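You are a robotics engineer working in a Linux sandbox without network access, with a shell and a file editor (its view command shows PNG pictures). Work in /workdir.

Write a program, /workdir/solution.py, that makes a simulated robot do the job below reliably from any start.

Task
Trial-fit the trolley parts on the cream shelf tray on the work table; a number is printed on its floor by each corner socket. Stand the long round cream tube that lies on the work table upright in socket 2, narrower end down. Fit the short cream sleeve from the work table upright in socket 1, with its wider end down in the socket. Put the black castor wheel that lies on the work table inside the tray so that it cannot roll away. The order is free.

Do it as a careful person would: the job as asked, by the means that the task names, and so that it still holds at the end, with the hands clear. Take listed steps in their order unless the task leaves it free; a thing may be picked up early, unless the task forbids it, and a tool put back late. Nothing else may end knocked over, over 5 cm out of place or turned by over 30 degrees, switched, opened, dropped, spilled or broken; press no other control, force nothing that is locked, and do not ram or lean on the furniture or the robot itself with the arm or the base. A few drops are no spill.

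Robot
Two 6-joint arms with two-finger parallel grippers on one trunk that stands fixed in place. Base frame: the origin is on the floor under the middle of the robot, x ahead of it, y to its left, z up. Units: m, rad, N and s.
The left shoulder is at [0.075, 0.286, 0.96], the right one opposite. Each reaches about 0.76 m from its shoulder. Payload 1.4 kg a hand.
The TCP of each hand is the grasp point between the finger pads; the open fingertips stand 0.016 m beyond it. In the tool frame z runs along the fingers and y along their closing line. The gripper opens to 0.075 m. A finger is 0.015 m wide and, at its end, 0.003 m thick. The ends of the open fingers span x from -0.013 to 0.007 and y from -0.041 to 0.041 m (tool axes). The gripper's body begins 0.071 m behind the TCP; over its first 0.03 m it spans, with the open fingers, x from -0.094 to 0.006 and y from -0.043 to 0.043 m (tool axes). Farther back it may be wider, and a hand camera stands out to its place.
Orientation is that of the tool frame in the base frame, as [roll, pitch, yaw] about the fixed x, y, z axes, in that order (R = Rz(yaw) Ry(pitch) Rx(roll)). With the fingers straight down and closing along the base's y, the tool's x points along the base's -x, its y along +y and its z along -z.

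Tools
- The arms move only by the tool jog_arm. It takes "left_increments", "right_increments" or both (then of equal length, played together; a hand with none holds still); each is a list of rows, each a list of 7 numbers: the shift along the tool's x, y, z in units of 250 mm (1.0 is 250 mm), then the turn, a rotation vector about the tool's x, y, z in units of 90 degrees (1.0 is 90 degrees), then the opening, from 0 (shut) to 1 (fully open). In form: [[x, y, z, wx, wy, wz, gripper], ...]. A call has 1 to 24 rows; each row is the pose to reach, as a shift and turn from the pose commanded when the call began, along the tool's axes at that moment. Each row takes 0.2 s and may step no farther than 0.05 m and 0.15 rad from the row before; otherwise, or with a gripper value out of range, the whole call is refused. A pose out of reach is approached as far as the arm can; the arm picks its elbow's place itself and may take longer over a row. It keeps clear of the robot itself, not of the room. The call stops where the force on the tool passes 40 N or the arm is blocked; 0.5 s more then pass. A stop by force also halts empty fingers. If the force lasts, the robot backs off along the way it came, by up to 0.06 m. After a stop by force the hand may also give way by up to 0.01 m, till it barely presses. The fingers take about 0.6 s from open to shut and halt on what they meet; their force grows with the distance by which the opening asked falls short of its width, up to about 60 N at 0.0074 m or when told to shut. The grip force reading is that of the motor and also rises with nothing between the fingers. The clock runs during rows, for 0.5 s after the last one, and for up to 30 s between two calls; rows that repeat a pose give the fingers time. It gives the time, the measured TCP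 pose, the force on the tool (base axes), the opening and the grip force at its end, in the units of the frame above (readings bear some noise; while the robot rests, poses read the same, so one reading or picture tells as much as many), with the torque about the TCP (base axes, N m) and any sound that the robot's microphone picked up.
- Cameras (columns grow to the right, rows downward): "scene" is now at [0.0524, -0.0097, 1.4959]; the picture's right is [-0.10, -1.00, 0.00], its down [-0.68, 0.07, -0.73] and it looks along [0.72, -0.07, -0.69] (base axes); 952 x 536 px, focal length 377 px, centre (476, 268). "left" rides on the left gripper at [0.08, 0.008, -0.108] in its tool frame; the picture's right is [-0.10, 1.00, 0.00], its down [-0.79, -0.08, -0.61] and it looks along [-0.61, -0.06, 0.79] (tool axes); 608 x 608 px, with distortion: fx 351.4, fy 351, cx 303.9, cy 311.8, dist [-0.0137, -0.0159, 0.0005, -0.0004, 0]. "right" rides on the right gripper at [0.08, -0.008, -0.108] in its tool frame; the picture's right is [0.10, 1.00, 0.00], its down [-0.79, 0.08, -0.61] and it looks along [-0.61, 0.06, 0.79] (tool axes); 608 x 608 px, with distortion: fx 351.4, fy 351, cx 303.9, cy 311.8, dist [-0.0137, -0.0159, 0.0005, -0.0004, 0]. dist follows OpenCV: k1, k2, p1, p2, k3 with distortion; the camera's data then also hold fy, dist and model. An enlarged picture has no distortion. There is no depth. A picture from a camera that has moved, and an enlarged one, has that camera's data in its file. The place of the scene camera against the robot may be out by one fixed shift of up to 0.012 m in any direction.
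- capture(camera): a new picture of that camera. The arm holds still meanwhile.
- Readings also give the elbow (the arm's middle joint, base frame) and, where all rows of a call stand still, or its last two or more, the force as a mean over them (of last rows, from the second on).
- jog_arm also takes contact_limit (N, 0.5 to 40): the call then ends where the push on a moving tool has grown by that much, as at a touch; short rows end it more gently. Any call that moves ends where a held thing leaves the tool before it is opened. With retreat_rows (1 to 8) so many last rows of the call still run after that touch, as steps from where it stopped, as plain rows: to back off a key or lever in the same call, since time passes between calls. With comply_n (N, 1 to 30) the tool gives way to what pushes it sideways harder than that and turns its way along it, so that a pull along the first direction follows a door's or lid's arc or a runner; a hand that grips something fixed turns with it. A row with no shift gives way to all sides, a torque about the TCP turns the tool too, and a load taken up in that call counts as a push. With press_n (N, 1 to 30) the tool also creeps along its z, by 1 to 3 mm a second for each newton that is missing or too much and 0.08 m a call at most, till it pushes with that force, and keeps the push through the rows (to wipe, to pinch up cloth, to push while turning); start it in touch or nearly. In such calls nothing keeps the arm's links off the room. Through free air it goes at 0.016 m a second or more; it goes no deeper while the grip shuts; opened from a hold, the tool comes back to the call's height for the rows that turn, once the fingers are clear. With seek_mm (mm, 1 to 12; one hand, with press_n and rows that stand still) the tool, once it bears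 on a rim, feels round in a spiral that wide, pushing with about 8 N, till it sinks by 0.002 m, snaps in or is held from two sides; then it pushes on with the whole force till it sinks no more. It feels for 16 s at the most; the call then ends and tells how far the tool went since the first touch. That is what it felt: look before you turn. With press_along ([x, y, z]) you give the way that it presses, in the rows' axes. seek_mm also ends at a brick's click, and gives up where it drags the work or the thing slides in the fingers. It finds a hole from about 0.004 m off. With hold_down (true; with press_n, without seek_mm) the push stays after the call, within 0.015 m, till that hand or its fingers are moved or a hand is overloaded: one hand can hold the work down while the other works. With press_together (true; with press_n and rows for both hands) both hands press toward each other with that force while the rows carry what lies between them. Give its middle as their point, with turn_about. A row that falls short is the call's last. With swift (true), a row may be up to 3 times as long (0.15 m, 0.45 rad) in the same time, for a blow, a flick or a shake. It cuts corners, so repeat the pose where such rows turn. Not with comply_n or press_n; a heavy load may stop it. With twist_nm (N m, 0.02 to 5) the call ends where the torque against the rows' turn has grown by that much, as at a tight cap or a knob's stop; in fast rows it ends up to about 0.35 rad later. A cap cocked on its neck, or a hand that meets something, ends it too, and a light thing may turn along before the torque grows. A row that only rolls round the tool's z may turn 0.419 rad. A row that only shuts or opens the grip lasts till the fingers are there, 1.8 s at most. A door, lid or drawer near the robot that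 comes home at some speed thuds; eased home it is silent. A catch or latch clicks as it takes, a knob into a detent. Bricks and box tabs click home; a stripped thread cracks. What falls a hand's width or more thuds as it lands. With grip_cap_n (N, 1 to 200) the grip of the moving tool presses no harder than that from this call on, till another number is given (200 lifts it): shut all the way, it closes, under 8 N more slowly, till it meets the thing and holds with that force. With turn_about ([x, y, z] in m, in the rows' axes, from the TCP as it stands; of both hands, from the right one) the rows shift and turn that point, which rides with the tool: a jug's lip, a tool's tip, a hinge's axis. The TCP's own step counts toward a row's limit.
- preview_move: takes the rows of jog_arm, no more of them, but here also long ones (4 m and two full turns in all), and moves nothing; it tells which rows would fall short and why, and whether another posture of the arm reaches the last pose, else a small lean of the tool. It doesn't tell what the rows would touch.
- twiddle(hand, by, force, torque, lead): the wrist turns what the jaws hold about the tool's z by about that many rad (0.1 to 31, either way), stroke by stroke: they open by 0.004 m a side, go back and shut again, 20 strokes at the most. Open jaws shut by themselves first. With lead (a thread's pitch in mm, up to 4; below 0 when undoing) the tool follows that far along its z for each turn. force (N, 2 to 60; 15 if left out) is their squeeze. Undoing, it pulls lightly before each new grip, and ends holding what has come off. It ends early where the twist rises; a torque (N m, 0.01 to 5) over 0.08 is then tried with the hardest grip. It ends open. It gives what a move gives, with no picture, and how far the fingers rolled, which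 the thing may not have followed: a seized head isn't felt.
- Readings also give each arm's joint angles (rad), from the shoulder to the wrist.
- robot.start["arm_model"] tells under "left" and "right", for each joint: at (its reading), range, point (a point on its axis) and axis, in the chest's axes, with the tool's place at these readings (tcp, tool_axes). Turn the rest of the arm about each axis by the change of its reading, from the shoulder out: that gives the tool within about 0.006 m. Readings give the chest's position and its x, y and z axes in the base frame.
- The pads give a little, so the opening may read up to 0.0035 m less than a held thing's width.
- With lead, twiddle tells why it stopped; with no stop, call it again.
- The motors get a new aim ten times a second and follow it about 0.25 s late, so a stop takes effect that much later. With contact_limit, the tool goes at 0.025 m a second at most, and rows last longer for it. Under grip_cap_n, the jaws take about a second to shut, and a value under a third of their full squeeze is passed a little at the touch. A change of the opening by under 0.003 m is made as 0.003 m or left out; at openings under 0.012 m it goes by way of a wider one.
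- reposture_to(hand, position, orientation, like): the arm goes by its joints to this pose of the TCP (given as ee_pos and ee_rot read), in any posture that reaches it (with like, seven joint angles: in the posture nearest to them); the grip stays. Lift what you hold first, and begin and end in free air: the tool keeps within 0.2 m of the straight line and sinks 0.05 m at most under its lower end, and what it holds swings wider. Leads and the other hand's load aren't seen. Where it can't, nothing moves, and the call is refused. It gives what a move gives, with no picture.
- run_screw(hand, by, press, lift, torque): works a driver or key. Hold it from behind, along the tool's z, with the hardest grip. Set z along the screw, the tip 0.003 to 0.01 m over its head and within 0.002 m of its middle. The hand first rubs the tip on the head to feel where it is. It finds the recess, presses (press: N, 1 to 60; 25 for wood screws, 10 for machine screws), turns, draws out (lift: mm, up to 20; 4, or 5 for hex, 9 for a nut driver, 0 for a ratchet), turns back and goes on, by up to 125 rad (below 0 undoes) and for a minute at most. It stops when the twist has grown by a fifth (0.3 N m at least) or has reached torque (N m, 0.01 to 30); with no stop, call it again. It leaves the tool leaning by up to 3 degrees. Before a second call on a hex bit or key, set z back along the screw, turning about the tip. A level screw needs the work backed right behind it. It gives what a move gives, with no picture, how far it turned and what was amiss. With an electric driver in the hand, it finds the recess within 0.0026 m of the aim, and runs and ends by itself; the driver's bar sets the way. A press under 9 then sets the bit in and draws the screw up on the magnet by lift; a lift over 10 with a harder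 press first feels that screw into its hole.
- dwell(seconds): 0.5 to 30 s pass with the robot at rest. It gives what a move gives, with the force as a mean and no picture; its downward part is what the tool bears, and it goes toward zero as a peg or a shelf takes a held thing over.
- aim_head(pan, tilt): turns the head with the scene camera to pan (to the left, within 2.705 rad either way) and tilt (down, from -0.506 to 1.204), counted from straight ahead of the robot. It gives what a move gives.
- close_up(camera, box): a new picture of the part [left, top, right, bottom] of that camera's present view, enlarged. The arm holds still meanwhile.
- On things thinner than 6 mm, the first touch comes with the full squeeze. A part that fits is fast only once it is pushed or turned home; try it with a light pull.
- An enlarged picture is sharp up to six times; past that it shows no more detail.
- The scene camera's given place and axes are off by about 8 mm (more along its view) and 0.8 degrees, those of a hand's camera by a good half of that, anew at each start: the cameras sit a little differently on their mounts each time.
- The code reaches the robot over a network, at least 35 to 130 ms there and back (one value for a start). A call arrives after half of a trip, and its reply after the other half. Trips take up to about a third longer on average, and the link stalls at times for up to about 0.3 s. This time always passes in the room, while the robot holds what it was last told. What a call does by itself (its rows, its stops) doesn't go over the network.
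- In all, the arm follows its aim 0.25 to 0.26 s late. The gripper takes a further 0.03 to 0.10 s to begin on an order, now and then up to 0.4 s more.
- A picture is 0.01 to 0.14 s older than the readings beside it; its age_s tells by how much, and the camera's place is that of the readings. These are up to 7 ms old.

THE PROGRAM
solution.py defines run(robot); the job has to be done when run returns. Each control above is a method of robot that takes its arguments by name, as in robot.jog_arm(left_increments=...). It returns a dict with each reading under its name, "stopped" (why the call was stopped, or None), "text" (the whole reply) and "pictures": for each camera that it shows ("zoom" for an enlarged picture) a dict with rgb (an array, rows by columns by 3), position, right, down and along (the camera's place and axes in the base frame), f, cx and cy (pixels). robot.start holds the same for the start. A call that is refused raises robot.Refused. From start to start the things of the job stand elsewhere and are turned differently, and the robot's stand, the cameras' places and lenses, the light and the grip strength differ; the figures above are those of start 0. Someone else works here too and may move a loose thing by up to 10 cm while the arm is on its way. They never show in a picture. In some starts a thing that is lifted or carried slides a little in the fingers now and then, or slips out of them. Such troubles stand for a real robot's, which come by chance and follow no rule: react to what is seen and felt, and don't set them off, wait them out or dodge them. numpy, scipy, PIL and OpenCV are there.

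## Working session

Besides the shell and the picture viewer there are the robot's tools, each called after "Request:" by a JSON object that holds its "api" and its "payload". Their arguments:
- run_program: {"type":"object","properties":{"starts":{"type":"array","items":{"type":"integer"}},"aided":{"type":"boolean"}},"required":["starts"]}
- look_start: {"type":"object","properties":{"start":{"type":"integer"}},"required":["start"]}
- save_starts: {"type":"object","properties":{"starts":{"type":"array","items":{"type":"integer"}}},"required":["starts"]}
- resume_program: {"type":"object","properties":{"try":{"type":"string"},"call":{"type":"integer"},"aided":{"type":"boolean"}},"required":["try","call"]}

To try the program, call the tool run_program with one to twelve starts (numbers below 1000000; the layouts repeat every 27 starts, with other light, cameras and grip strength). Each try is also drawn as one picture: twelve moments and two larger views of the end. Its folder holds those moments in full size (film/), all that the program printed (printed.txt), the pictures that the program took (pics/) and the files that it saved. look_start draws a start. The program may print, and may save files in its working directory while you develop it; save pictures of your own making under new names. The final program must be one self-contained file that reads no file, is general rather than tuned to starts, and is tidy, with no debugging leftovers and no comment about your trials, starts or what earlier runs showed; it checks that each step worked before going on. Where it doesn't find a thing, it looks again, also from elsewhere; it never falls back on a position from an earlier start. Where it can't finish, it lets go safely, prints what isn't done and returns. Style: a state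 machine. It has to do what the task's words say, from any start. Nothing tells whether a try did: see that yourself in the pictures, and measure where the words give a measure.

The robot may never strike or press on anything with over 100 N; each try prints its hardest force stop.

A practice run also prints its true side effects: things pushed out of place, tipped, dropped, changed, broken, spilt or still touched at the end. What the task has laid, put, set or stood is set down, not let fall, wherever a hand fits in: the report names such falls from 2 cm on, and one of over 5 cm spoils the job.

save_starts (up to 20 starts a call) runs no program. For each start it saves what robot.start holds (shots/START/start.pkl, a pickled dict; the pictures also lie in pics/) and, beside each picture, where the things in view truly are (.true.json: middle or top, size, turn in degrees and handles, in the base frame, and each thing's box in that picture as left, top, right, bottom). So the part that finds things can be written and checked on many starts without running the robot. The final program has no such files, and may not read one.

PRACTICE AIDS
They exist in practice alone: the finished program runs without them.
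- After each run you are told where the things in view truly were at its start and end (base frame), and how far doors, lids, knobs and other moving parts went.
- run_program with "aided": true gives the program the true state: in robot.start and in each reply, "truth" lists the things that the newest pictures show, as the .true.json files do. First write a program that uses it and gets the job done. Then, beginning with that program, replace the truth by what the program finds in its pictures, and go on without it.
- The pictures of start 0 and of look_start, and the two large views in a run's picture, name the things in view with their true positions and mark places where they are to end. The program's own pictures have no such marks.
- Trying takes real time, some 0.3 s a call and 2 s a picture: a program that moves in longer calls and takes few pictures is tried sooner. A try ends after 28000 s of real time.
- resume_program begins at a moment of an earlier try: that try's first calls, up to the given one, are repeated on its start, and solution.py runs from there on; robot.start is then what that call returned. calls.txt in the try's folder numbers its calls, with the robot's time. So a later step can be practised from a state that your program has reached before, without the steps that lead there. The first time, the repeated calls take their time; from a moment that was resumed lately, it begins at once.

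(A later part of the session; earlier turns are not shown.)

Request:
{"api": "run_program", "payload": {"starts": [1036,1037,1038,1039,1040,1041,1042,1043,1044,1045,1046,1047]}}

```text
start 1036: the program ran to its end; ended at 384 s after 209 calls; force stops 0; side effects: none; picture: runs/051_start1036/film.png
truly, at the start (base frame, m): trolley post middle [0.452, -0.471, 0.777], turned -124.0 degrees; shelf tray socket number 2 top [0.435, 0.237, 0.785], turned 175.0 degrees; castor middle [0.296, -0.485, 0.768], turned 140.0 degrees; shelf tray top [0.579, -0.026, 0.771], turned 175.0 degrees; short sleeve middle [0.393, 0.332, 0.787], turned 88.0 degrees; shelf tray middle [0.579, -0.026, 0.783], turned 175.0 degrees; castor wheel middle [0.273, -0.502, 0.799], turned to 57.9 degrees (shut 0.0, open 360.0); castor swivel middle [0.274, -0.5, 0.784], turned to -8.3 degrees (shut 0.0, open 360.0); castor wheel middle [0.262, -0.509, 0.778], turned to 58.6 degrees (shut 0.0, open 360.0)
truly, at the end (base frame, m): trolley post middle [0.436, 0.238, 0.955], turned 37.0 degrees; shelf tray socket number 2 top [0.436, 0.238, 0.785], turned 176.0 degrees; castor middle [0.538, -0.161, 0.792], turned 134.0 degrees; shelf tray top [0.581, -0.024, 0.771], turned 176.0 degrees; short sleeve middle [0.765, 0.212, 0.811], turned 43.0 degrees; shelf tray socket number 1 top [0.765, 0.212, 0.785], turned 176.0 degrees
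truly, parts that move: castor wheel turns from 0 (shut) to 360 (open) degrees: 57.9 at the start, 57.9 to 58.6 on the way, 57.9 at the end; castor swivel turns from 0 (shut) to 360 (open) degrees: -8.3 at the start, -8.3 to -8.1 on the way, -8.1 at the end; castor wheel turns from 0 (shut) to 360 (open) degrees: 58.1 at the start, 57.9 to 58.1 on the way, 57.9 at the end; castor wheel turns from 0 (shut) to 360 (open) degrees: 57.6 at the start, 57.6 to 57.9 on the way, 57.9 at the end; castor wheel turns from 0 (shut) to 360 (open) degrees: 57.6 at the start, 57.6 to 57.9 on the way, 57.9 at the end; castor wheel turns from 0 (shut) to 360 (open) degrees: 57.6 at the start, 57.6 to 57.9 on the way, 57.9 at the end; castor wheel turns from 0 (shut) to 360 (open) degrees: 57.6 at the start, 57.6 to 57.9 on the way, 57.9 at the end; castor wheel turns from 0 (shut) to 360 (open) degrees: 57.6 at the start, 57.6 to 57.9 on the way, 57.9 at the end
All three parts are in place.

start 1037: the program ran to its end; ended at 490 s after 313 calls; force stops 0; side effects: none; picture: runs/051_start1037/film.png
truly, at the start (base frame, m): trolley post middle [0.552, -0.371, 0.777], turned -124.0 degrees; shelf tray socket number 2 top [0.434, 0.01, 0.785], turned -116.0 degrees; castor middle [0.396, -0.385, 0.768], turned 140.0 degrees; shelf tray top [0.731, 0.047, 0.771], turned -116.0 degrees; short sleeve middle [0.402, 0.41, 0.787], turned 30.0 degrees; castor wheel middle [0.373, -0.402, 0.799], turned to 57.9 degrees (shut 0.0, open 360.0); castor wheel middle [0.363, -0.409, 0.778], turned to 58.6 degrees (shut 0.0, open 360.0); castor swivel middle [0.374, -0.4, 0.784], turned to -8.3 degrees (shut 0.0, open 360.0)
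truly, at the end (base frame, m): trolley post middle [0.435, 0.012, 0.955], turned 32.0 degrees; shelf tray socket number 2 top [0.435, 0.012, 0.785], turned -117.0 degrees; castor middle [0.55, 0.004, 0.78], turned 151.0 degrees; shelf tray top [0.732, 0.047, 0.771], turned -117.0 degrees; short sleeve middle [0.582, 0.307, 0.811], turned 23.0 degrees; shelf tray socket number 1 top [0.582, 0.307, 0.785], turned -117.0 degrees
truly, parts that move: castor wheel turns from 0 (shut) to 360 (open) degrees: 57.9 at the start, 57.9 to 58.6 on the way, 57.9 at the end; castor swivel turns from 0 (shut) to 360 (open) degrees: -8.3 at the start, -11.1 to -8.3 on the way, -10.6 at the end; castor wheel turns from 0 (shut) to 360 (open) degrees: 58.3 at the start, 58.3 to 58.8 on the way, 58.8 at the end; castor wheel turns from 0 (shut) to 360 (open) degrees: 58.3 at the start, 58.3 to 58.4 on the way, 58.4 at the end; castor wheel turns from 0 (shut) to 360 (open) degrees: -12.9 at the start, -12.9 to 21.5 on the way, -12.9 at the end; castor wheel turns from 0 (shut) to 360 (open) degrees: -14.1 at the start, -14.1 to 21.1 on the way, 21.1 at the end; castor wheel turns from 0 (shut) to 360 (open) degrees: -84.8 at the start, -84.8 to -49.6 on the way, -49.6 at the end; castor wheel turns from 0 (shut) to 360 (open) degrees: -84.4 at the start, -84.4 to -49.4 on the way, -49.4 at the end
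set_down: the castor wheel left the fingers
pick: the short sleeve isn't where it was seen
All three parts are in place.

start 1038: the program ran to its end; ended at 282 s after 158 calls; force stops 0; side effects: none; picture: runs/051_start1038/film.png
truly, at the start (base frame, m): trolley post middle [0.452, -0.271, 0.777], turned -124.0 degrees; shelf tray socket number 2 top [0.76, -0.104, 0.785], turned -9.0 degrees; castor middle [0.296, -0.285, 0.768], turned 140.0 degrees; shelf tray top [0.635, 0.168, 0.771], turned -9.0 degrees; short sleeve middle [0.258, 0.384, 0.787], turned -43.0 degrees; shelf tray socket number 1 top [0.434, -0.054, 0.785], turned -9.0 degrees; castor wheel middle [0.273, -0.302, 0.799], turned to 57.9 degrees (shut 0.0, open 360.0); castor wheel middle [0.263, -0.309, 0.778], turned to 58.6 degrees (shut 0.0, open 360.0); castor swivel middle [0.274, -0.3, 0.784], turned to -8.3 degrees (shut 0.0, open 360.0); shelf tray middle [0.635, 0.168, 0.783], turned -9.0 degrees
truly, at the end (base frame, m): trolley post middle [0.764, -0.103, 0.955], turned 6.0 degrees; shelf tray socket number 2 top [0.764, -0.103, 0.785], turned -8.0 degrees; castor middle [0.575, 0.048, 0.792], turned 128.0 degrees; shelf tray top [0.635, 0.168, 0.771], turned -8.0 degrees; short sleeve middle [0.437, -0.056, 0.811], turned -173.0 degrees; shelf tray socket number 1 top [0.437, -0.056, 0.785], turned -8.0 degrees
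truly, parts that move: castor wheel turns from 0 (shut) to 360 (open) degrees: 57.9 at the start, 57.9 to 58.6 on the way, 57.9 at the end; castor swivel turns from 0 (shut) to 360 (open) degrees: -8.3 at the start, -8.6 to -8.3 on the way, -8.6 at the end; castor wheel turns from 0 (shut) to 360 (open) degrees: 59.9 at the start, 57.3 to 59.9 on the way, 57.3 at the end; castor wheel turns from 0 (shut) to 360 (open) degrees: 59.9 at the start, 57.3 to 59.9 on the way, 57.3 at the end; castor wheel turns from 0 (shut) to 360 (open) degrees: 59.9 at the start, 57.3 to 59.9 on the way, 57.3 at the end; castor wheel turns from 0 (shut) to 360 (open) degrees: 59.9 at the start, 57.3 to 59.9 on the way, 57.3 at the end; castor wheel turns from 0 (shut) to 360 (open) degrees: 59.9 at the start, 57.3 to 59.9 on the way, 57.3 at the end; castor wheel turns from 0 (shut) to 360 (open) degrees: 59.9 at the start, 57.3 to 59.9 on the way, 57.3 at the end
All three parts are in place.

start 1039: the program ran to its end; ended at 720 s after 394 calls; force stops 0; side effects: none; picture: runs/051_start1039/film.png
truly, at the start (base frame, m): trolley post middle [0.402, -0.321, 0.777], turned -124.0 degrees; castor middle [0.246, -0.335, 0.768], turned 140.0 degrees; shelf tray top [0.555, 0.034, 0.771], turned 91.0 degrees; short sleeve middle [0.463, 0.339, 0.787], turned -26.0 degrees; shelf tray socket number 1 top [0.807, -0.129, 0.785], turned 91.0 degrees; castor wheel middle [0.223, -0.352, 0.799], turned to 57.9 degrees (shut 0.0, open 360.0); castor swivel middle [0.224, -0.35, 0.784], turned to -8.3 degrees (shut 0.0, open 360.0); castor wheel middle [0.213, -0.359, 0.778], turned to 58.6 degrees (shut 0.0, open 360.0); shelf tray middle [0.555, 0.034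, 0.783], turned 91.0 degrees
truly, at the end (base frame, m): trolley post middle [0.785, 0.224, 0.955], turned -31.0 degrees; shelf tray socket number 2 top [0.785, 0.224, 0.785], turned 92.0 degrees; castor middle [0.452, 0.011, 0.792], turned 155.0 degrees; shelf tray top [0.542, 0.049, 0.771], turned 92.0 degrees; short sleeve middle [0.799, -0.105, 0.811], turned -86.0 degrees; shelf tray socket number 1 top [0.799, -0.105, 0.785], turned 92.0 degrees
truly, parts that move: castor wheel turns from 0 (shut) to 360 (open) degrees: 57.9 at the start, 57.9 to 58.6 on the way, 57.9 at the end; castor swivel turns from 0 (shut) to 360 (open) degrees: -8.3 at the start, -8.3 to -8.2 on the way, -8.2 at the end; castor wheel turns from 0 (shut) to 360 (open) degrees: 58.6 at the start, 58 to 58.6 on the way, 58 at the end; castor wheel turns from 0 (shut) to 360 (open) degrees: 58.6 at the start, 58 to 58.6 on the way, 58 at the end; castor wheel turns from 0 (shut) to 360 (open) degrees: 58.6 at the start, 58 to 58.6 on the way, 58 at the end; castor wheel turns from 0 (shut) to 360 (open) degrees: 58.6 at the start, 58 to 58.6 on the way, 58 at the end; castor wheel turns from 0 (shut) to 360 (open) degrees: 58.6 at the start, 58 to 58.6 on the way, 58 at the end; castor wheel turns from 0 (shut) to 360 (open) degrees: 58.6 at the start, 58 to 58.6 on the way, 58 at the end
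All three parts are in place.

start 1040: the program ran to its end; ended at 376 s after 210 calls; force stops 0; side effects: none; picture: runs/051_start1040/film.png
truly, at the start (base frame, m): trolley post middle [0.602, -0.271, 0.777], turned -124.0 degrees; shelf tray socket number 2 top [0.502, -0.033, 0.785], turned -95.0 degrees; castor middle [0.446, -0.285, 0.768], turned 140.0 degrees; shelf tray top [0.765, 0.11, 0.771], turned -95.0 degrees; short sleeve middle [0.61, 0.434, 0.787], turned -46.0 degrees; castor wheel middle [0.423, -0.302, 0.799], turned to 57.9 degrees (shut 0.0, open 360.0); castor wheel middle [0.413, -0.309, 0.778], turned to 58.6 degrees (shut 0.0, open 360.0); castor swivel middle [0.424, -0.3, 0.784], turned to -8.3 degrees (shut 0.0, open 360.0)
truly, at the end (base frame, m): trolley post middle [0.503, -0.032, 0.955], turned 21.0 degrees; shelf tray socket number 2 top [0.503, -0.032, 0.785], turned -95.0 degrees; castor middle [0.637, 0.149, 0.792], turned 126.0 degrees; shelf tray top [0.767, 0.11, 0.771], turned -95.0 degrees; short sleeve middle [0.532, 0.297, 0.811], turned -54.0 degrees; shelf tray socket number 1 top [0.532, 0.297, 0.785], turned -95.0 degrees
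truly, parts that move: castor wheel turns from 0 (shut) to 360 (open) degrees: 57.9 at the start, 57.9 to 58.6 on the way, 57.9 at the end; castor swivel turns from 0 (shut) to 360 (open) degrees: -8.3 at the start, -8.3 to -8.2 on the way, -8.3 at the end; castor wheel turns from 0 (shut) to 360 (open) degrees: 58.6 at the start, 57.9 to 58.6 on the way, 57.9 at the end; castor wheel turns from 0 (shut) to 360 (open) degrees: 58.6 at the start, 57.9 to 58.6 on the way, 57.9 at the end; castor wheel turns from 0 (shut) to 360 (open) degrees: 58.6 at the start, 57.9 to 58.6 on the way, 57.9 at the end; castor wheel turns from 0 (shut) to 360 (open) degrees: 58.6 at the start, 57.9 to 58.6 on the way, 57.9 at the end; castor wheel turns from 0 (shut) to 360 (open) degrees: 58.6 at the start, 57.9 to 58.6 on the way, 57.9 at the end; castor wheel turns from 0 (shut) to 360 (open) degrees: 58.6 at the start, 57.9 to 58.6 on the way, 57.9 at the end
All three parts are in place.

start 1041: the program ran to its end; ended at 355 s after 197 calls; force stops 0; side effects: none; picture: runs/051_start1041/film.png
truly, at the start (base frame, m): trolley post middle [0.602, -0.271, 0.777], turned -124.0 degrees; shelf tray socket number 2 top [0.4, 0.0, 0.785], turned -101.0 degrees; castor middle [0.446, -0.285, 0.768], turned 140.0 degrees; shelf tray top [0.677, 0.114, 0.771], turned -101.0 degrees; short sleeve middle [0.482, 0.4, 0.787], turned 7.0 degrees; shelf tray socket number 1 top [0.463, 0.324, 0.785], turned -101.0 degrees; castor wheel middle [0.423, -0.302, 0.799], turned to 57.9 degrees (shut 0.0, open 360.0); castor wheel middle [0.413, -0.309, 0.778], turned to 58.6 degrees (shut 0.0, open 360.0); castor swivel middle [0.424, -0.3, 0.784], turned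 to -8.3 degrees (shut 0.0, open 360.0); shelf tray middle [0.677, 0.114, 0.783], turned -101.0 degrees
truly, at the end (base frame, m): trolley post middle [0.402, 0.003, 0.955], turned 53.0 degrees; shelf tray socket number 2 top [0.402, 0.003, 0.785], turned -101.0 degrees; castor middle [0.532, 0.11, 0.792], turned 160.0 degrees; shelf tray top [0.679, 0.116, 0.771], turned -101.0 degrees; short sleeve middle [0.466, 0.326, 0.811], turned -7.0 degrees; shelf tray socket number 1 top [0.466, 0.326, 0.785], turned -101.0 degrees
truly, parts that move: castor wheel turns from 0 (shut) to 360 (open) degrees: 57.9 at the start, 57.9 to 58.6 on the way, 58 at the end; castor swivel turns from 0 (shut) to 360 (open) degrees: -8.3 at the start, -8.3 to -8.3 on the way, -8.3 at the end; castor wheel turns from 0 (shut) to 360 (open) degrees: 58.4 at the start, 58 to 58.4 on the way, 58 at the end; castor wheel turns from 0 (shut) to 360 (open) degrees: 58.4 at the start, 58 to 58.4 on the way, 58 at the end; castor wheel turns from 0 (shut) to 360 (open) degrees: 58.4 at the start, 58 to 58.4 on the way, 58 at the end; castor wheel turns from 0 (shut) to 360 (open) degrees: 58.4 at the start, 58 to 58.4 on the way, 58 at the end; castor wheel turns from 0 (shut) to 360 (open) degrees: 58.4 at the start, 58 to 58.4 on the way, 58 at the end; castor wheel turns from 0 (shut) to 360 (open) degrees: 58.4 at the start, 58 to 58.4 on the way, 58 at the end
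pick: the short sleeve isn't where it was seen
All three parts are in place.

start 1042: the program ran to its end; ended at 526 s after 292 calls; force stops 0; side effects: none; picture: runs/051_start1042/film.png
truly, at the start (base frame, m): trolley post middle [0.452, -0.171, 0.777], turned -124.0 degrees; shelf tray socket number 2 top [0.811, 0.313, 0.785], turned 81.0 degrees; castor middle [0.296, -0.185, 0.768], turned 140.0 degrees; shelf tray top [0.539, 0.187, 0.771], turned 81.0 degrees; short sleeve middle [0.518, 0.468, 0.787], turned -87.0 degrees; shelf tray socket number 1 top [0.762, -0.014, 0.785], turned 81.0 degrees; castor wheel middle [0.273, -0.202, 0.799], turned to 57.9 degrees (shut 0.0, open 360.0); castor wheel middle [0.263, -0.209, 0.778], turned to 58.6 degrees (shut 0.0, open 360.0); castor swivel middle [0.274, -0.2, 0.784], turned to -8.3 degrees (shut 0.0, open 360.0); shelf tray middle [0.539, 0.187, 0.783], turned 81.0 degrees
truly, at the end (base frame, m): trolley post middle [0.814, 0.308, 0.955], turned -170.0 degrees; shelf tray socket number 2 top [0.814, 0.308, 0.785], turned 80.0 degrees; castor middle [0.434, 0.172, 0.792], turned 159.0 degrees; shelf tray top [0.54, 0.188, 0.771], turned 80.0 degrees; short sleeve middle [0.759, -0.017, 0.811], turned -160.0 degrees; shelf tray socket number 1 top [0.759, -0.017, 0.785], turned 80.0 degrees
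truly, parts that move: castor wheel turns from 0 (shut) to 360 (open) degrees: 57.9 at the start, 57.9 to 58.6 on the way, 58.6 at the end; castor swivel turns from 0 (shut) to 360 (open) degrees: -8.3 at the start, -8.3 to -8.1 on the way, -8.1 at the end; castor wheel turns from 0 (shut) to 360 (open) degrees: 58 at the start, 58 to 59.3 on the way, 59.3 at the end; castor wheel turns from 0 (shut) to 360 (open) degrees: 58 at the start, 58 to 59.3 on the way, 59.3 at the end; castor wheel turns from 0 (shut) to 360 (open) degrees: 58 at the start, 58 to 59.3 on the way, 59.3 at the end; castor wheel turns from 0 (shut) to 360 (open) degrees: 58 at the start, 58 to 59.3 on the way, 59.3 at the end; castor wheel turns from 0 (shut) to 360 (open) degrees: 58 at the start, 58 to 59.3 on the way, 59.3 at the end; castor wheel turns from 0 (shut) to 360 (open) degrees: 58 at the start, 58 to 59.3 on the way, 59.3 at the end
pick: the long tube isn't where it was seen
All three parts are in place.

start 1043: the program ran to its end; ended at 460 s after 250 calls; force stops 0; side effects: none; picture: runs/051_start1043/film.png
truly, at the start (base frame, m): trolley post middle [0.452, -0.571, 0.777], turned -124.0 degrees; shelf tray socket number 2 top [0.431, 0.175, 0.785], turned 175.0 degrees; castor middle [0.296, -0.585, 0.768], turned 140.0 degrees; shelf tray top [0.574, -0.088, 0.771], turned 175.0 degrees; short sleeve middle [0.313, 0.173, 0.787], turned -44.0 degrees; shelf tray socket number 1 top [0.76, 0.147, 0.785], turned 175.0 degrees; castor wheel middle [0.273, -0.602, 0.799], turned to 57.9 degrees (shut 0.0, open 360.0); castor swivel middle [0.274, -0.6, 0.784], turned to -8.3 degrees (shut 0.0, open 360.0); shelf tray middle [0.574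, -0.088, 0.783], turned 175.0 degrees
truly, at the end (base frame, m): trolley post middle [0.431, 0.176, 0.955], turned 73.0 degrees; shelf tray socket number 2 top [0.431, 0.176, 0.785], turned 175.0 degrees; castor middle [0.538, -0.192, 0.792], turned 131.0 degrees; shelf tray top [0.572, -0.088, 0.771], turned 175.0 degrees; short sleeve middle [0.76, 0.146, 0.811], turned -7.0 degrees; shelf tray socket number 1 top [0.76, 0.146, 0.785], turned 175.0 degrees
truly, parts that move: castor wheel turns from 0 (shut) to 360 (open) degrees: 57.9 at the start, 57.9 to 58.1 on the way, 58.1 at the end; castor swivel turns from 0 (shut) to 360 (open) degrees: -8.3 at the start, -8.4 to -8.3 on the way, -8.4 at the end; castor wheel turns from 0 (shut) to 360 (open) degrees: 57.9 at the start, 57.9 to 58.6 on the way, 57.9 at the end; castor wheel turns from 0 (shut) to 360 (open) degrees: 59.4 at the start, 58 to 59.4 on the way, 58 at the end; castor wheel turns from 0 (shut) to 360 (open) degrees: 58.6 at the start, 58 to 58.6 on the way, 58 at the end; castor wheel turns from 0 (shut) to 360 (open) degrees: 58.6 at the start, 58 to 58.6 on the way, 58 at the end; castor wheel turns from 0 (shut) to 360 (open) degrees: 58.6 at the start, 58 to 58.6 on the way, 58 at the end; castor wheel turns from 0 (shut) to 360 (open) degrees: 58.6 at the start, 58 to 58.6 on the way, 58 at the end
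All three parts are in place.

start 1044: the program ran to its end; ended at 549 s after 308 calls; force stops 0; side effects: none; picture: runs/051_start1044/film.png
truly, at the start (base frame, m): trolley post middle [0.452, -0.371, 0.777], turned -124.0 degrees; shelf tray socket number 2 top [0.802, 0.157, 0.785], turned 82.0 degrees; castor middle [0.296, -0.385, 0.768], turned 140.0 degrees; shelf tray top [0.532, 0.027, 0.771], turned 82.0 degrees; short sleeve middle [0.46, 0.314, 0.787], turned -174.0 degrees; shelf tray socket number 1 top [0.758, -0.17, 0.785], turned 82.0 degrees; castor wheel middle [0.273, -0.402, 0.799], turned to 57.9 degrees (shut 0.0, open 360.0); castor swivel middle [0.274, -0.4, 0.784], turned to -8.3 degrees (shut 0.0, open 360.0); castor wheel middle [0.263, -0.409, 0.778], turned to 58.6 degrees (shut 0.0, open 360.0); shelf tray middle [0.532, 0.027, 0.783], turned 82.0 degrees
truly, at the end (base frame, m): trolley post middle [0.802, 0.147, 0.955], turned -60.0 degrees; shelf tray socket number 2 top [0.802, 0.147, 0.785], turned 82.0 degrees; castor middle [0.424, 0.015, 0.792], turned 152.0 degrees; shelf tray top [0.531, 0.02, 0.771], turned 82.0 degrees; short sleeve middle [0.755, -0.18, 0.811], turned 84.0 degrees; shelf tray socket number 1 top [0.755, -0.18, 0.785], turned 82.0 degrees
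truly, parts that move: castor wheel turns from 0 (shut) to 360 (open) degrees: 57.9 at the start, 57.9 to 58.6 on the way, 57.9 at the end; castor swivel turns from 0 (shut) to 360 (open) degrees: -8.3 at the start, -8.3 to -8.3 on the way, -8.3 at the end; castor wheel turns from 0 (shut) to 360 (open) degrees: 58.1 at the start, 57.9 to 58.1 on the way, 57.9 at the end; castor wheel turns from 0 (shut) to 360 (open) degrees: 58.1 at the start, 57.9 to 58.1 on the way, 57.9 at the end; castor wheel turns from 0 (shut) to 360 (open) degrees: 58.1 at the start, 57.9 to 58.1 on the way, 57.9 at the end; castor wheel turns from 0 (shut) to 360 (open) degrees: 58.1 at the start, 57.9 to 58.1 on the way, 57.9 at the end; castor wheel turns from 0 (shut) to 360 (open) degrees: 58.1 at the start, 57.9 to 58.1 on the way, 57.9 at the end; castor wheel turns from 0 (shut) to 360 (open) degrees: 58.1 at the start, 57.9 to 58.1 on the way, 57.9 at the end
pick: the short sleeve isn't where it was seen
All three parts are in place.

start 1045: the program ran to its end; ended at 637 s after 357 calls; force stops 0; side effects: none; picture: runs/051_start1045/film.png
truly, at the start (base frame, m): trolley post middle [0.402, -0.321, 0.777], turned -124.0 degrees; shelf tray socket number 2 top [0.788, 0.2, 0.785], turned 88.0 degrees; castor middle [0.246, -0.335, 0.768], turned 140.0 degrees; shelf tray top [0.534, 0.042, 0.771], turned 88.0 degrees; short sleeve middle [0.467, 0.313, 0.787], turned -90.0 degrees; shelf tray socket number 1 top [0.78, -0.13, 0.785], turned 88.0 degrees; castor wheel middle [0.223, -0.352, 0.799], turned to 57.9 degrees (shut 0.0, open 360.0); castor swivel middle [0.224, -0.35, 0.784], turned to -8.3 degrees (shut 0.0, open 360.0); castor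 wheel middle [0.213, -0.359, 0.778], turned to 58.6 degrees (shut 0.0, open 360.0); shelf tray middle [0.534, 0.042, 0.783], turned 88.0 degrees
truly, at the end (base frame, m): trolley post middle [0.777, 0.209, 0.955], turned -38.0 degrees; shelf tray socket number 2 top [0.777, 0.209, 0.785], turned 90.0 degrees; castor middle [0.411, 0.068, 0.792], turned -141.0 degrees; shelf tray top [0.528, 0.043, 0.771], turned 90.0 degrees; short sleeve middle [0.779, -0.121, 0.811], turned -162.0 degrees; shelf tray socket number 1 top [0.779, -0.121, 0.785], turned 90.0 degrees
truly, parts that move: castor wheel turns from 0 (shut) to 360 (open) degrees: 57.9 at the start, 57.9 to 58.6 on the way, 58.6 at the end; castor swivel turns from 0 (shut) to 360 (open) degrees: -8.3 at the start, -8.7 to -8.3 on the way, -8.6 at the end; castor wheel turns from 0 (shut) to 360 (open) degrees: 57.8 at the start, 57.8 to 58.3 on the way, 58.3 at the end; castor wheel turns from 0 (shut) to 360 (open) degrees: 23.6 at the start, 23.6 to 59.6 on the way, 59.6 at the end; castor wheel turns from 0 (shut) to 360 (open) degrees: 23.6 at the start, 23.6 to 59.7 on the way, 59.7 at the end; castor wheel turns from 0 (shut) to 360 (open) degrees: 23.6 at the start, 23.6 to 23.7 on the way, 23.7 at the end; castor wheel turns from 0 (shut) to 360 (open) degrees: 23.7 at the start, 23.7 to 56.9 on the way, 56.9 at the end; castor wheel turns from 0 (shut) to 360 (open) degrees: 23.7 at the start, 23.7 to 56.8 on the way, 56.8 at the end
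pick: the castor wheel left the fingers
All three parts are in place.

start 1046: the program ran to its end; ended at 327 s after 180 calls; force stops 0; side effects: none; picture: runs/051_start1046/film.png
truly, at the start (base frame, m): trolley post middle [0.602, -0.321, 0.777], turned -124.0 degrees; shelf tray socket number 2 top [0.428, -0.144, 0.785], turned -82.0 degrees; castor middle [0.446, -0.335, 0.768], turned 140.0 degrees; shelf tray top [0.654, 0.053, 0.771], turned -82.0 degrees; short sleeve middle [0.437, 0.368, 0.787], turned 33.0 degrees; castor wheel middle [0.423, -0.352, 0.799], turned to 57.9 degrees (shut 0.0, open 360.0); castor wheel middle [0.413, -0.359, 0.778], turned to 58.6 degrees (shut 0.0, open 360.0); castor swivel middle [0.424, -0.35, 0.784], turned to -8.3 degrees (shut 0.0, open 360.0)
truly, at the end (base frame, m): trolley post middle [0.429, -0.143, 0.955], turned 41.0 degrees; shelf tray socket number 2 top [0.429, -0.143, 0.785], turned -82.0 degrees; castor middle [0.576, -0.011, 0.792], turned 144.0 degrees; shelf tray top [0.655, 0.054, 0.771], turned -82.0 degrees; short sleeve middle [0.385, 0.184, 0.811], turned -4.0 degrees; shelf tray socket number 1 top [0.385, 0.184, 0.785], turned -82.0 degrees
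truly, parts that move: castor wheel turns from 0 (shut) to 360 (open) degrees: 57.9 at the start, 57.9 to 58.6 on the way, 57.9 at the end; castor swivel turns from 0 (shut) to 360 (open) degrees: -8.3 at the start, -8.3 to -8.3 on the way, -8.3 at the end; castor wheel turns from 0 (shut) to 360 (open) degrees: 58.6 at the start, 58 to 58.6 on the way, 58 at the end; castor wheel turns from 0 (shut) to 360 (open) degrees: 58.4 at the start, 58 to 58.4 on the way, 58 at the end; castor wheel turns from 0 (shut) to 360 (open) degrees: 58.5 at the start, 58 to 58.5 on the way, 58 at the end; castor wheel turns from 0 (shut) to 360 (open) degrees: 58.5 at the start, 58 to 58.5 on the way, 58 at the end; castor wheel turns from 0 (shut) to 360 (open) degrees: 58.5 at the start, 58 to 58.5 on the way, 58 at the end; castor wheel turns from 0 (shut) to 360 (open) degrees: 58.5 at the start, 58 to 58.5 on the way, 58 at the end
All three parts are in place.

start 1047: the program ran to its end; ended at 537 s after 277 calls; force stops 0; side effects: none; picture: runs/051_start1047/film.png
truly, at the start (base frame, m): trolley post middle [0.452, -0.471, 0.777], turned -124.0 degrees; shelf tray socket number 2 top [0.421, 0.183, 0.785], turned 180.0 degrees; castor middle [0.296, -0.485, 0.768], turned 140.0 degrees; shelf tray top [0.586, -0.067, 0.771], turned 180.0 degrees; short sleeve middle [0.305, 0.237, 0.787], turned 100.0 degrees; castor wheel middle [0.273, -0.502, 0.799], turned to 57.9 degrees (shut 0.0, open 360.0); castor swivel middle [0.274, -0.5, 0.784], turned to -8.3 degrees (shut 0.0, open 360.0); shelf tray middle [0.586, -0.067, 0.783], turned 180.0 degrees
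truly, at the end (base frame, m): trolley post middle [0.426, 0.177, 0.955], turned 25.0 degrees; shelf tray socket number 2 top [0.426, 0.177, 0.785], turned 179.0 degrees; castor middle [0.571, -0.209, 0.792], turned 129.0 degrees; shelf tray top [0.586, -0.076, 0.771], turned 179.0 degrees; short sleeve middle [0.755, 0.171, 0.811], turned 154.0 degrees; shelf tray socket number 1 top [0.755, 0.171, 0.785], turned 179.0 degrees
truly, parts that move: castor wheel turns from 0 (shut) to 360 (open) degrees: 57.9 at the start, 57.9 to 57.9 on the way, 57.9 at the end; castor swivel turns from 0 (shut) to 360 (open) degrees: -8.3 at the start, -8.3 to -8.1 on the way, -8.3 at the end; castor wheel turns from 0 (shut) to 360 (open) degrees: 57.9 at the start, 57.9 to 58.6 on the way, 57.9 at the end; castor wheel turns from 0 (shut) to 360 (open) degrees: 58.8 at the start, 57.9 to 58.8 on the way, 57.9 at the end; castor wheel turns from 0 (shut) to 360 (open) degrees: 58.4 at the start, 57.9 to 58.4 on the way, 57.9 at the end; castor wheel turns from 0 (shut) to 360 (open) degrees: 58.4 at the start, 57.9 to 58.4 on the way, 57.9 at the end; castor wheel turns from 0 (shut) to 360 (open) degrees: 58.4 at the start, 57.9 to 58.4 on the way, 57.9 at the end; castor wheel turns from 0 (shut) to 360 (open) degrees: 58.4 at the start, 57.9 to 58.4 on the way, 57.9 at the end
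pick: the long tube left the fingers
line_up: the long tube doesn't sit right in the fingers
All three parts are in place.
```

View /workdir/runs/051_start1037/film.png

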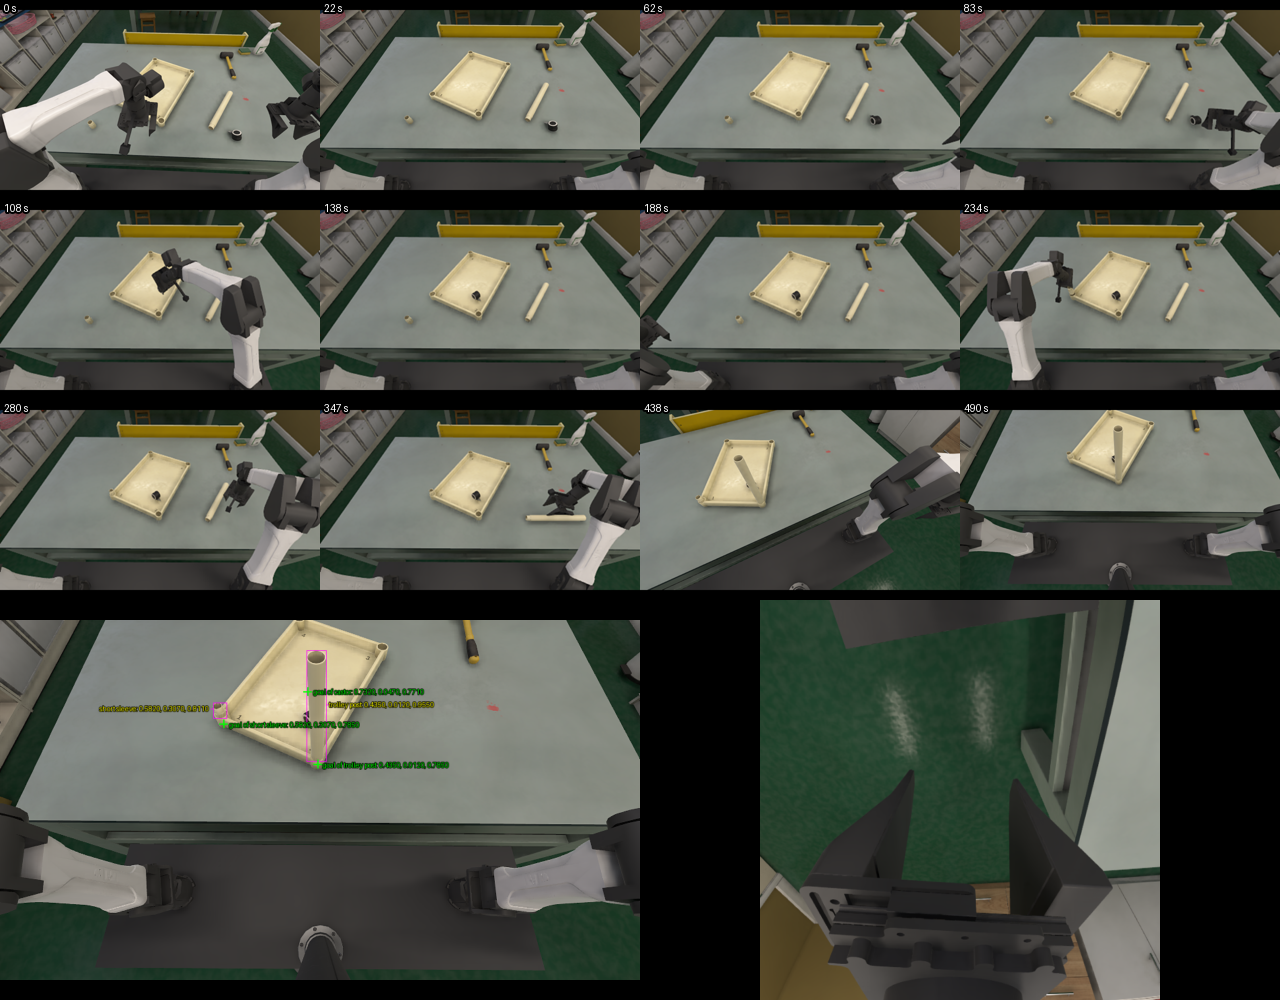

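View /workdir/runs/051_start1047/film.png

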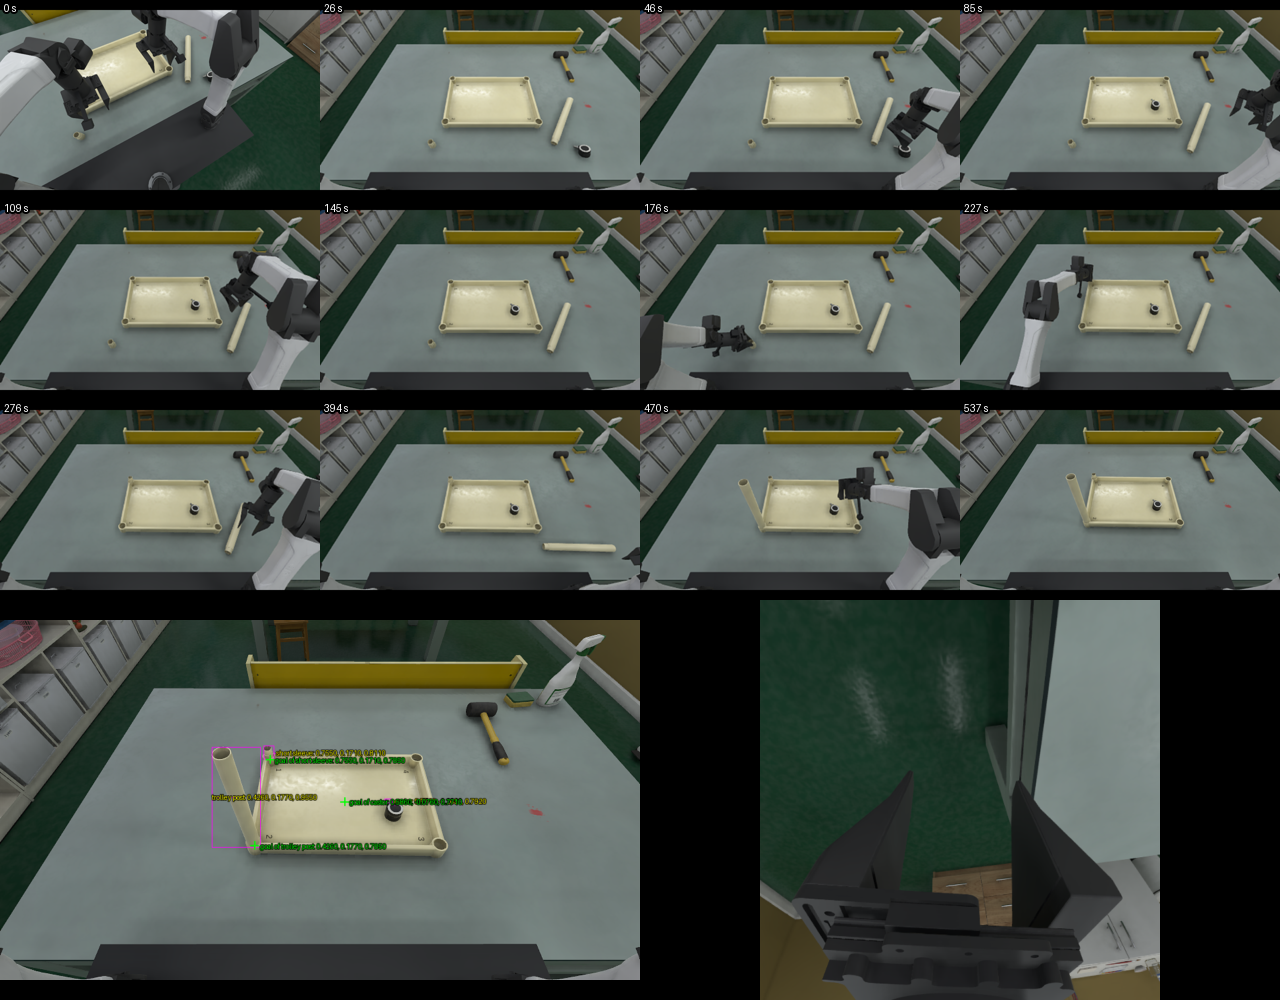

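```bash
cd /workdir; cmp solution.py dev/final_v4.py && echo same; wc -l solution.py; python -m py_compile solution.py && echo compiles; for d in runs/051_*; do echo "== $d"; cat $d/printed.txt; done; ls runs/051_start1037
```

```text
same
2009 solution.py
compiles
== runs/051_start1036
All three parts are in place.
== runs/051_start1037
set_down: the castor wheel left the fingers
pick: the short sleeve isn't where it was seen
All three parts are in place.
== runs/051_start1038
All three parts are in place.
== runs/051_start1039
All three parts are in place.
== runs/051_start1040
All three parts are in place.
== runs/051_start1041
pick: the short sleeve isn't where it was seen
All three parts are in place.
== runs/051_start1042
pick: the long tube isn't where it was seen
All three parts are in place.
== runs/051_start1043
All three parts are in place.
== runs/051_start1044
pick: the short sleeve isn't where it was seen
All three parts are in place.
== runs/051_start1045
pick: the castor wheel left the fingers
All three parts are in place.
== runs/051_start1046
All three parts are in place.
== runs/051_start1047
pick: the long tube left the fingers
line_up: the long tube doesn't sit right in the fingers
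All three parts are in place.
calls.txt
film
film.png
pics
printed.txt
solution.py
```

```bash
cd /workdir/runs/051_start1037; ls film pics | head -120; grep -n "" calls.txt | sed -n 1,110p | cut -c1-150
```

```text
film:
00_0s.png
01_22s.png
02_62s.png
03_83s.png
04_108s.png
05_138s.png
06_188s.png
07_234s.png
08_280s.png
09_347s.png
10_438s.png
11_490s.png

pics:
000_left.json
000_left.png
000_right.json
000_right.png
000_scene.json
000_scene.png
010_scene.json
010_scene.png
011_zoom.json
011_zoom.png
012_zoom.json
012_zoom.png
013_zoom.json
013_zoom.png
014_zoom.json
014_zoom.png
015_zoom.json
015_zoom.png
016_zoom.json
016_zoom.png
017_zoom.json
017_zoom.png
019_zoom.json
019_zoom.png
025_right.json
025_right.png
027_right.json
027_right.png
029_right.json
029_right.png
043_scene.json
043_scene.png
044_zoom.json
044_zoom.png
045_zoom.json
045_zoom.png
046_zoom.json
046_zoom.png
047_zoom.json
047_zoom.png
048_zoom.json
048_zoom.png
049_zoom.json
049_zoom.png
050_zoom.json
050_zoom.png
051_zoom.json
051_zoom.png
057_right.json
057_right.png
059_right.json
059_right.png
062_right.json
062_right.png
064_right.json
064_right.png
066_right.json
066_right.png
070_right.json
070_right.png
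093_scene.json
093_scene.png
094_zoom.json
094_zoom.png
095_zoom.json
095_zoom.png
096_zoom.json
096_zoom.png
097_zoom.json
097_zoom.png
098_zoom.json
098_zoom.png
099_zoom.json
099_zoom.png
100_zoom.json
100_zoom.png
101_zoom.json
101_zoom.png
102_zoom.json
102_zoom.png
103_zoom.json
103_zoom.png
104_zoom.json
104_zoom.png
105_zoom.json
105_zoom.png
109_left.json
109_left.png
111_left.json
111_left.png
120_scene.json
120_scene.png
121_zoom.json
121_zoom.png
122_zoom.json
122_zoom.png
123_zoom.json
123_zoom.png
124_zoom.json
124_zoom.png
125_zoom.json
125_zoom.png
126_zoom.json
126_zoom.png
127_zoom.json
1:1 5.7 s jog_arm
2:2 11.2 s jog_arm
3:3 13.5 s jog_arm
4:4 18.9 s jog_arm
5:5 20.9 s jog_arm
6:6 22.1 s aim_head
7:7 22.2 s capture
8:8 23.4 s close_up
9:9 23.6 s close_up
10:10 23.7 s close_up
11:11 23.9 s close_up
12:12 24.9 s close_up
13:13 27.1 s close_up
14:14 27.2 s close_up
15:15 28.9 s close_up
16:16 35.4 s jog_arm
17:17 40.8 s jog_arm
18:18 41.7 s jog_arm
19:19 41.8 s capture
20:20 43.8 s jog_arm
21:21 43.9 s capture
22:22 45.5 s jog_arm
23:23 45.6 s capture
24:24 47.3 s jog_arm
25:25 48.9 s jog_arm
26:26 51.6 s jog_arm
27:27 52.8 s jog_arm
28:28 54.2 s jog_arm
29:29 56.5 s jog_arm
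30:30 61.9 s jog_arm
31:31 66.2 s jog_arm
32:32 67.3 s aim_head
33:33 67.5 s capture
34:34 68.5 s close_up
35:35 68.7 s close_up
36:36 68.8 s close_up
37:37 69.0 s close_up
38:38 69.9 s close_up
39:39 70.4 s close_up
40:40 70.5 s close_up
41:41 71.1 s close_up
42:42 77.3 s jog_arm
43:43 82.7 s jog_arm
44:44 84.3 s jog_arm
45:45 84.5 s capture
46:46 85.9 s jog_arm
47:47 86.1 s capture
48:48 87.8 s jog_arm
49:49 87.9 s capture
50:50 89.1 s jog_arm
51:51 89.2 s capture
52:52 90.9 s jog_arm
53:53 91.0 s capture
54:54 92.2 s jog_arm
55:55 93.2 s jog_arm
56:56 93.3 s capture
57:57 95.0 s jog_arm
58:58 96.6 s jog_arm
59:59 102.1 s jog_arm
60:60 107.6 s jog_arm
61:61 110.3 s jog_arm
62:62 113.5 s jog_arm
63:63 115.0 s jog_arm
64:64 116.4 s jog_arm
65:65 117.8 s jog_arm
66:66 119.0 s jog_arm
67:67 120.1 s jog_arm
68:68 122.4 s jog_arm
69:69 127.8 s jog_arm
70:70 133.2 s jog_arm
71:71 138.0 s jog_arm
72:72 139.1 s aim_head
73:73 139.2 s capture
74:74 140.3 s close_up
75:75 140.4 s close_up
76:76 140.6 s close_up
77:77 140.7 s close_up
78:78 141.5 s close_up
79:79 142.0 s close_up
80:80 142.5 s close_up
81:81 142.9 s close_up
82:82 143.3 s close_up
83:83 143.9 s close_up
84:84 144.0 s close_up
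85:85 144.6 s close_up
86:86 152.7 s jog_arm
87:87 158.2 s jog_arm
88:88 158.3 s capture
89:89 160.5 s jog_arm
90:90 160.7 s capture
91:91 161.7 s jog_arm
92:92 163.2 s jog_arm
93:93 165.4 s jog_arm
94:94 170.8 s jog_arm
95:95 174.9 s jog_arm
96:96 176.0 s aim_head
97:97 176.1 s capture
98:98 177.4 s close_up
99:99 177.5 s close_up
100:100 177.7 s close_up
101:101 177.8 s close_up
102:102 178.7 s close_up
103:103 179.0 s close_up
104:104 179.1 s close_up
105:105 179.7 s close_up
106:106 180.0 s close_up
107:107 188.5 s jog_arm
108:108 193.9 s jog_arm
109:109 194.9 s jog_arm
110:110 195.1 s capture
```

```bash
cd /workdir; grep -n "castor" solution.py | head -80
```

```text
160:CASTOR = Wheel("castor wheel", ((0.0252, -0.021, 0.021),))
161:STEM = Round("castor's stem", ((0.0052, 0.031, 0.051),), ((0.0045, 0.052, 0), (0.0075, 0.03, 0)))
856:    def toward_stem(self, castor):
857:        """A castor that lies flat is given a slight lean toward its stem, as it has when it rests on that."""
858:        guesses = [Body(STEM, castor.origin + side * STEM_OFFSET * frame[:, 1], frame)
860:        view, blockers = self.zoom(castor.origin), [castor, self.tray]
863:        x, y, _ = stem.world(STEM.spine[-1]) - castor.origin if stem else castor.axis
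864:        return replace(castor, rotation=leaning(np.arctan2(y, x), 0.01))
1238:        """The part where it is. The castor is taken beside its stem: by the tread, or by the faces if on its wheels."""
1637:LOW_LIFT = 0.045  # the castor is carried low, since it would roll far from a fall
```

```bash
cd /workdir/runs/051_start1037; python -c "
from PIL import Image
import glob
fs=sorted(glob.glob('pics/09[4-9]_zoom.png')+glob.glob('pics/10[0-5]_zoom.png'))
W=400
im=Image.new('RGB',(W*4,300*3))
for i,f in enumerate(fs):
    a=Image.open(f); a.thumbnail((W,300)); im.paste(a,((i%4)*W,(i//4)*300))
im.save('/tmp/z1037.png')
"
```

```text
(no output)
```

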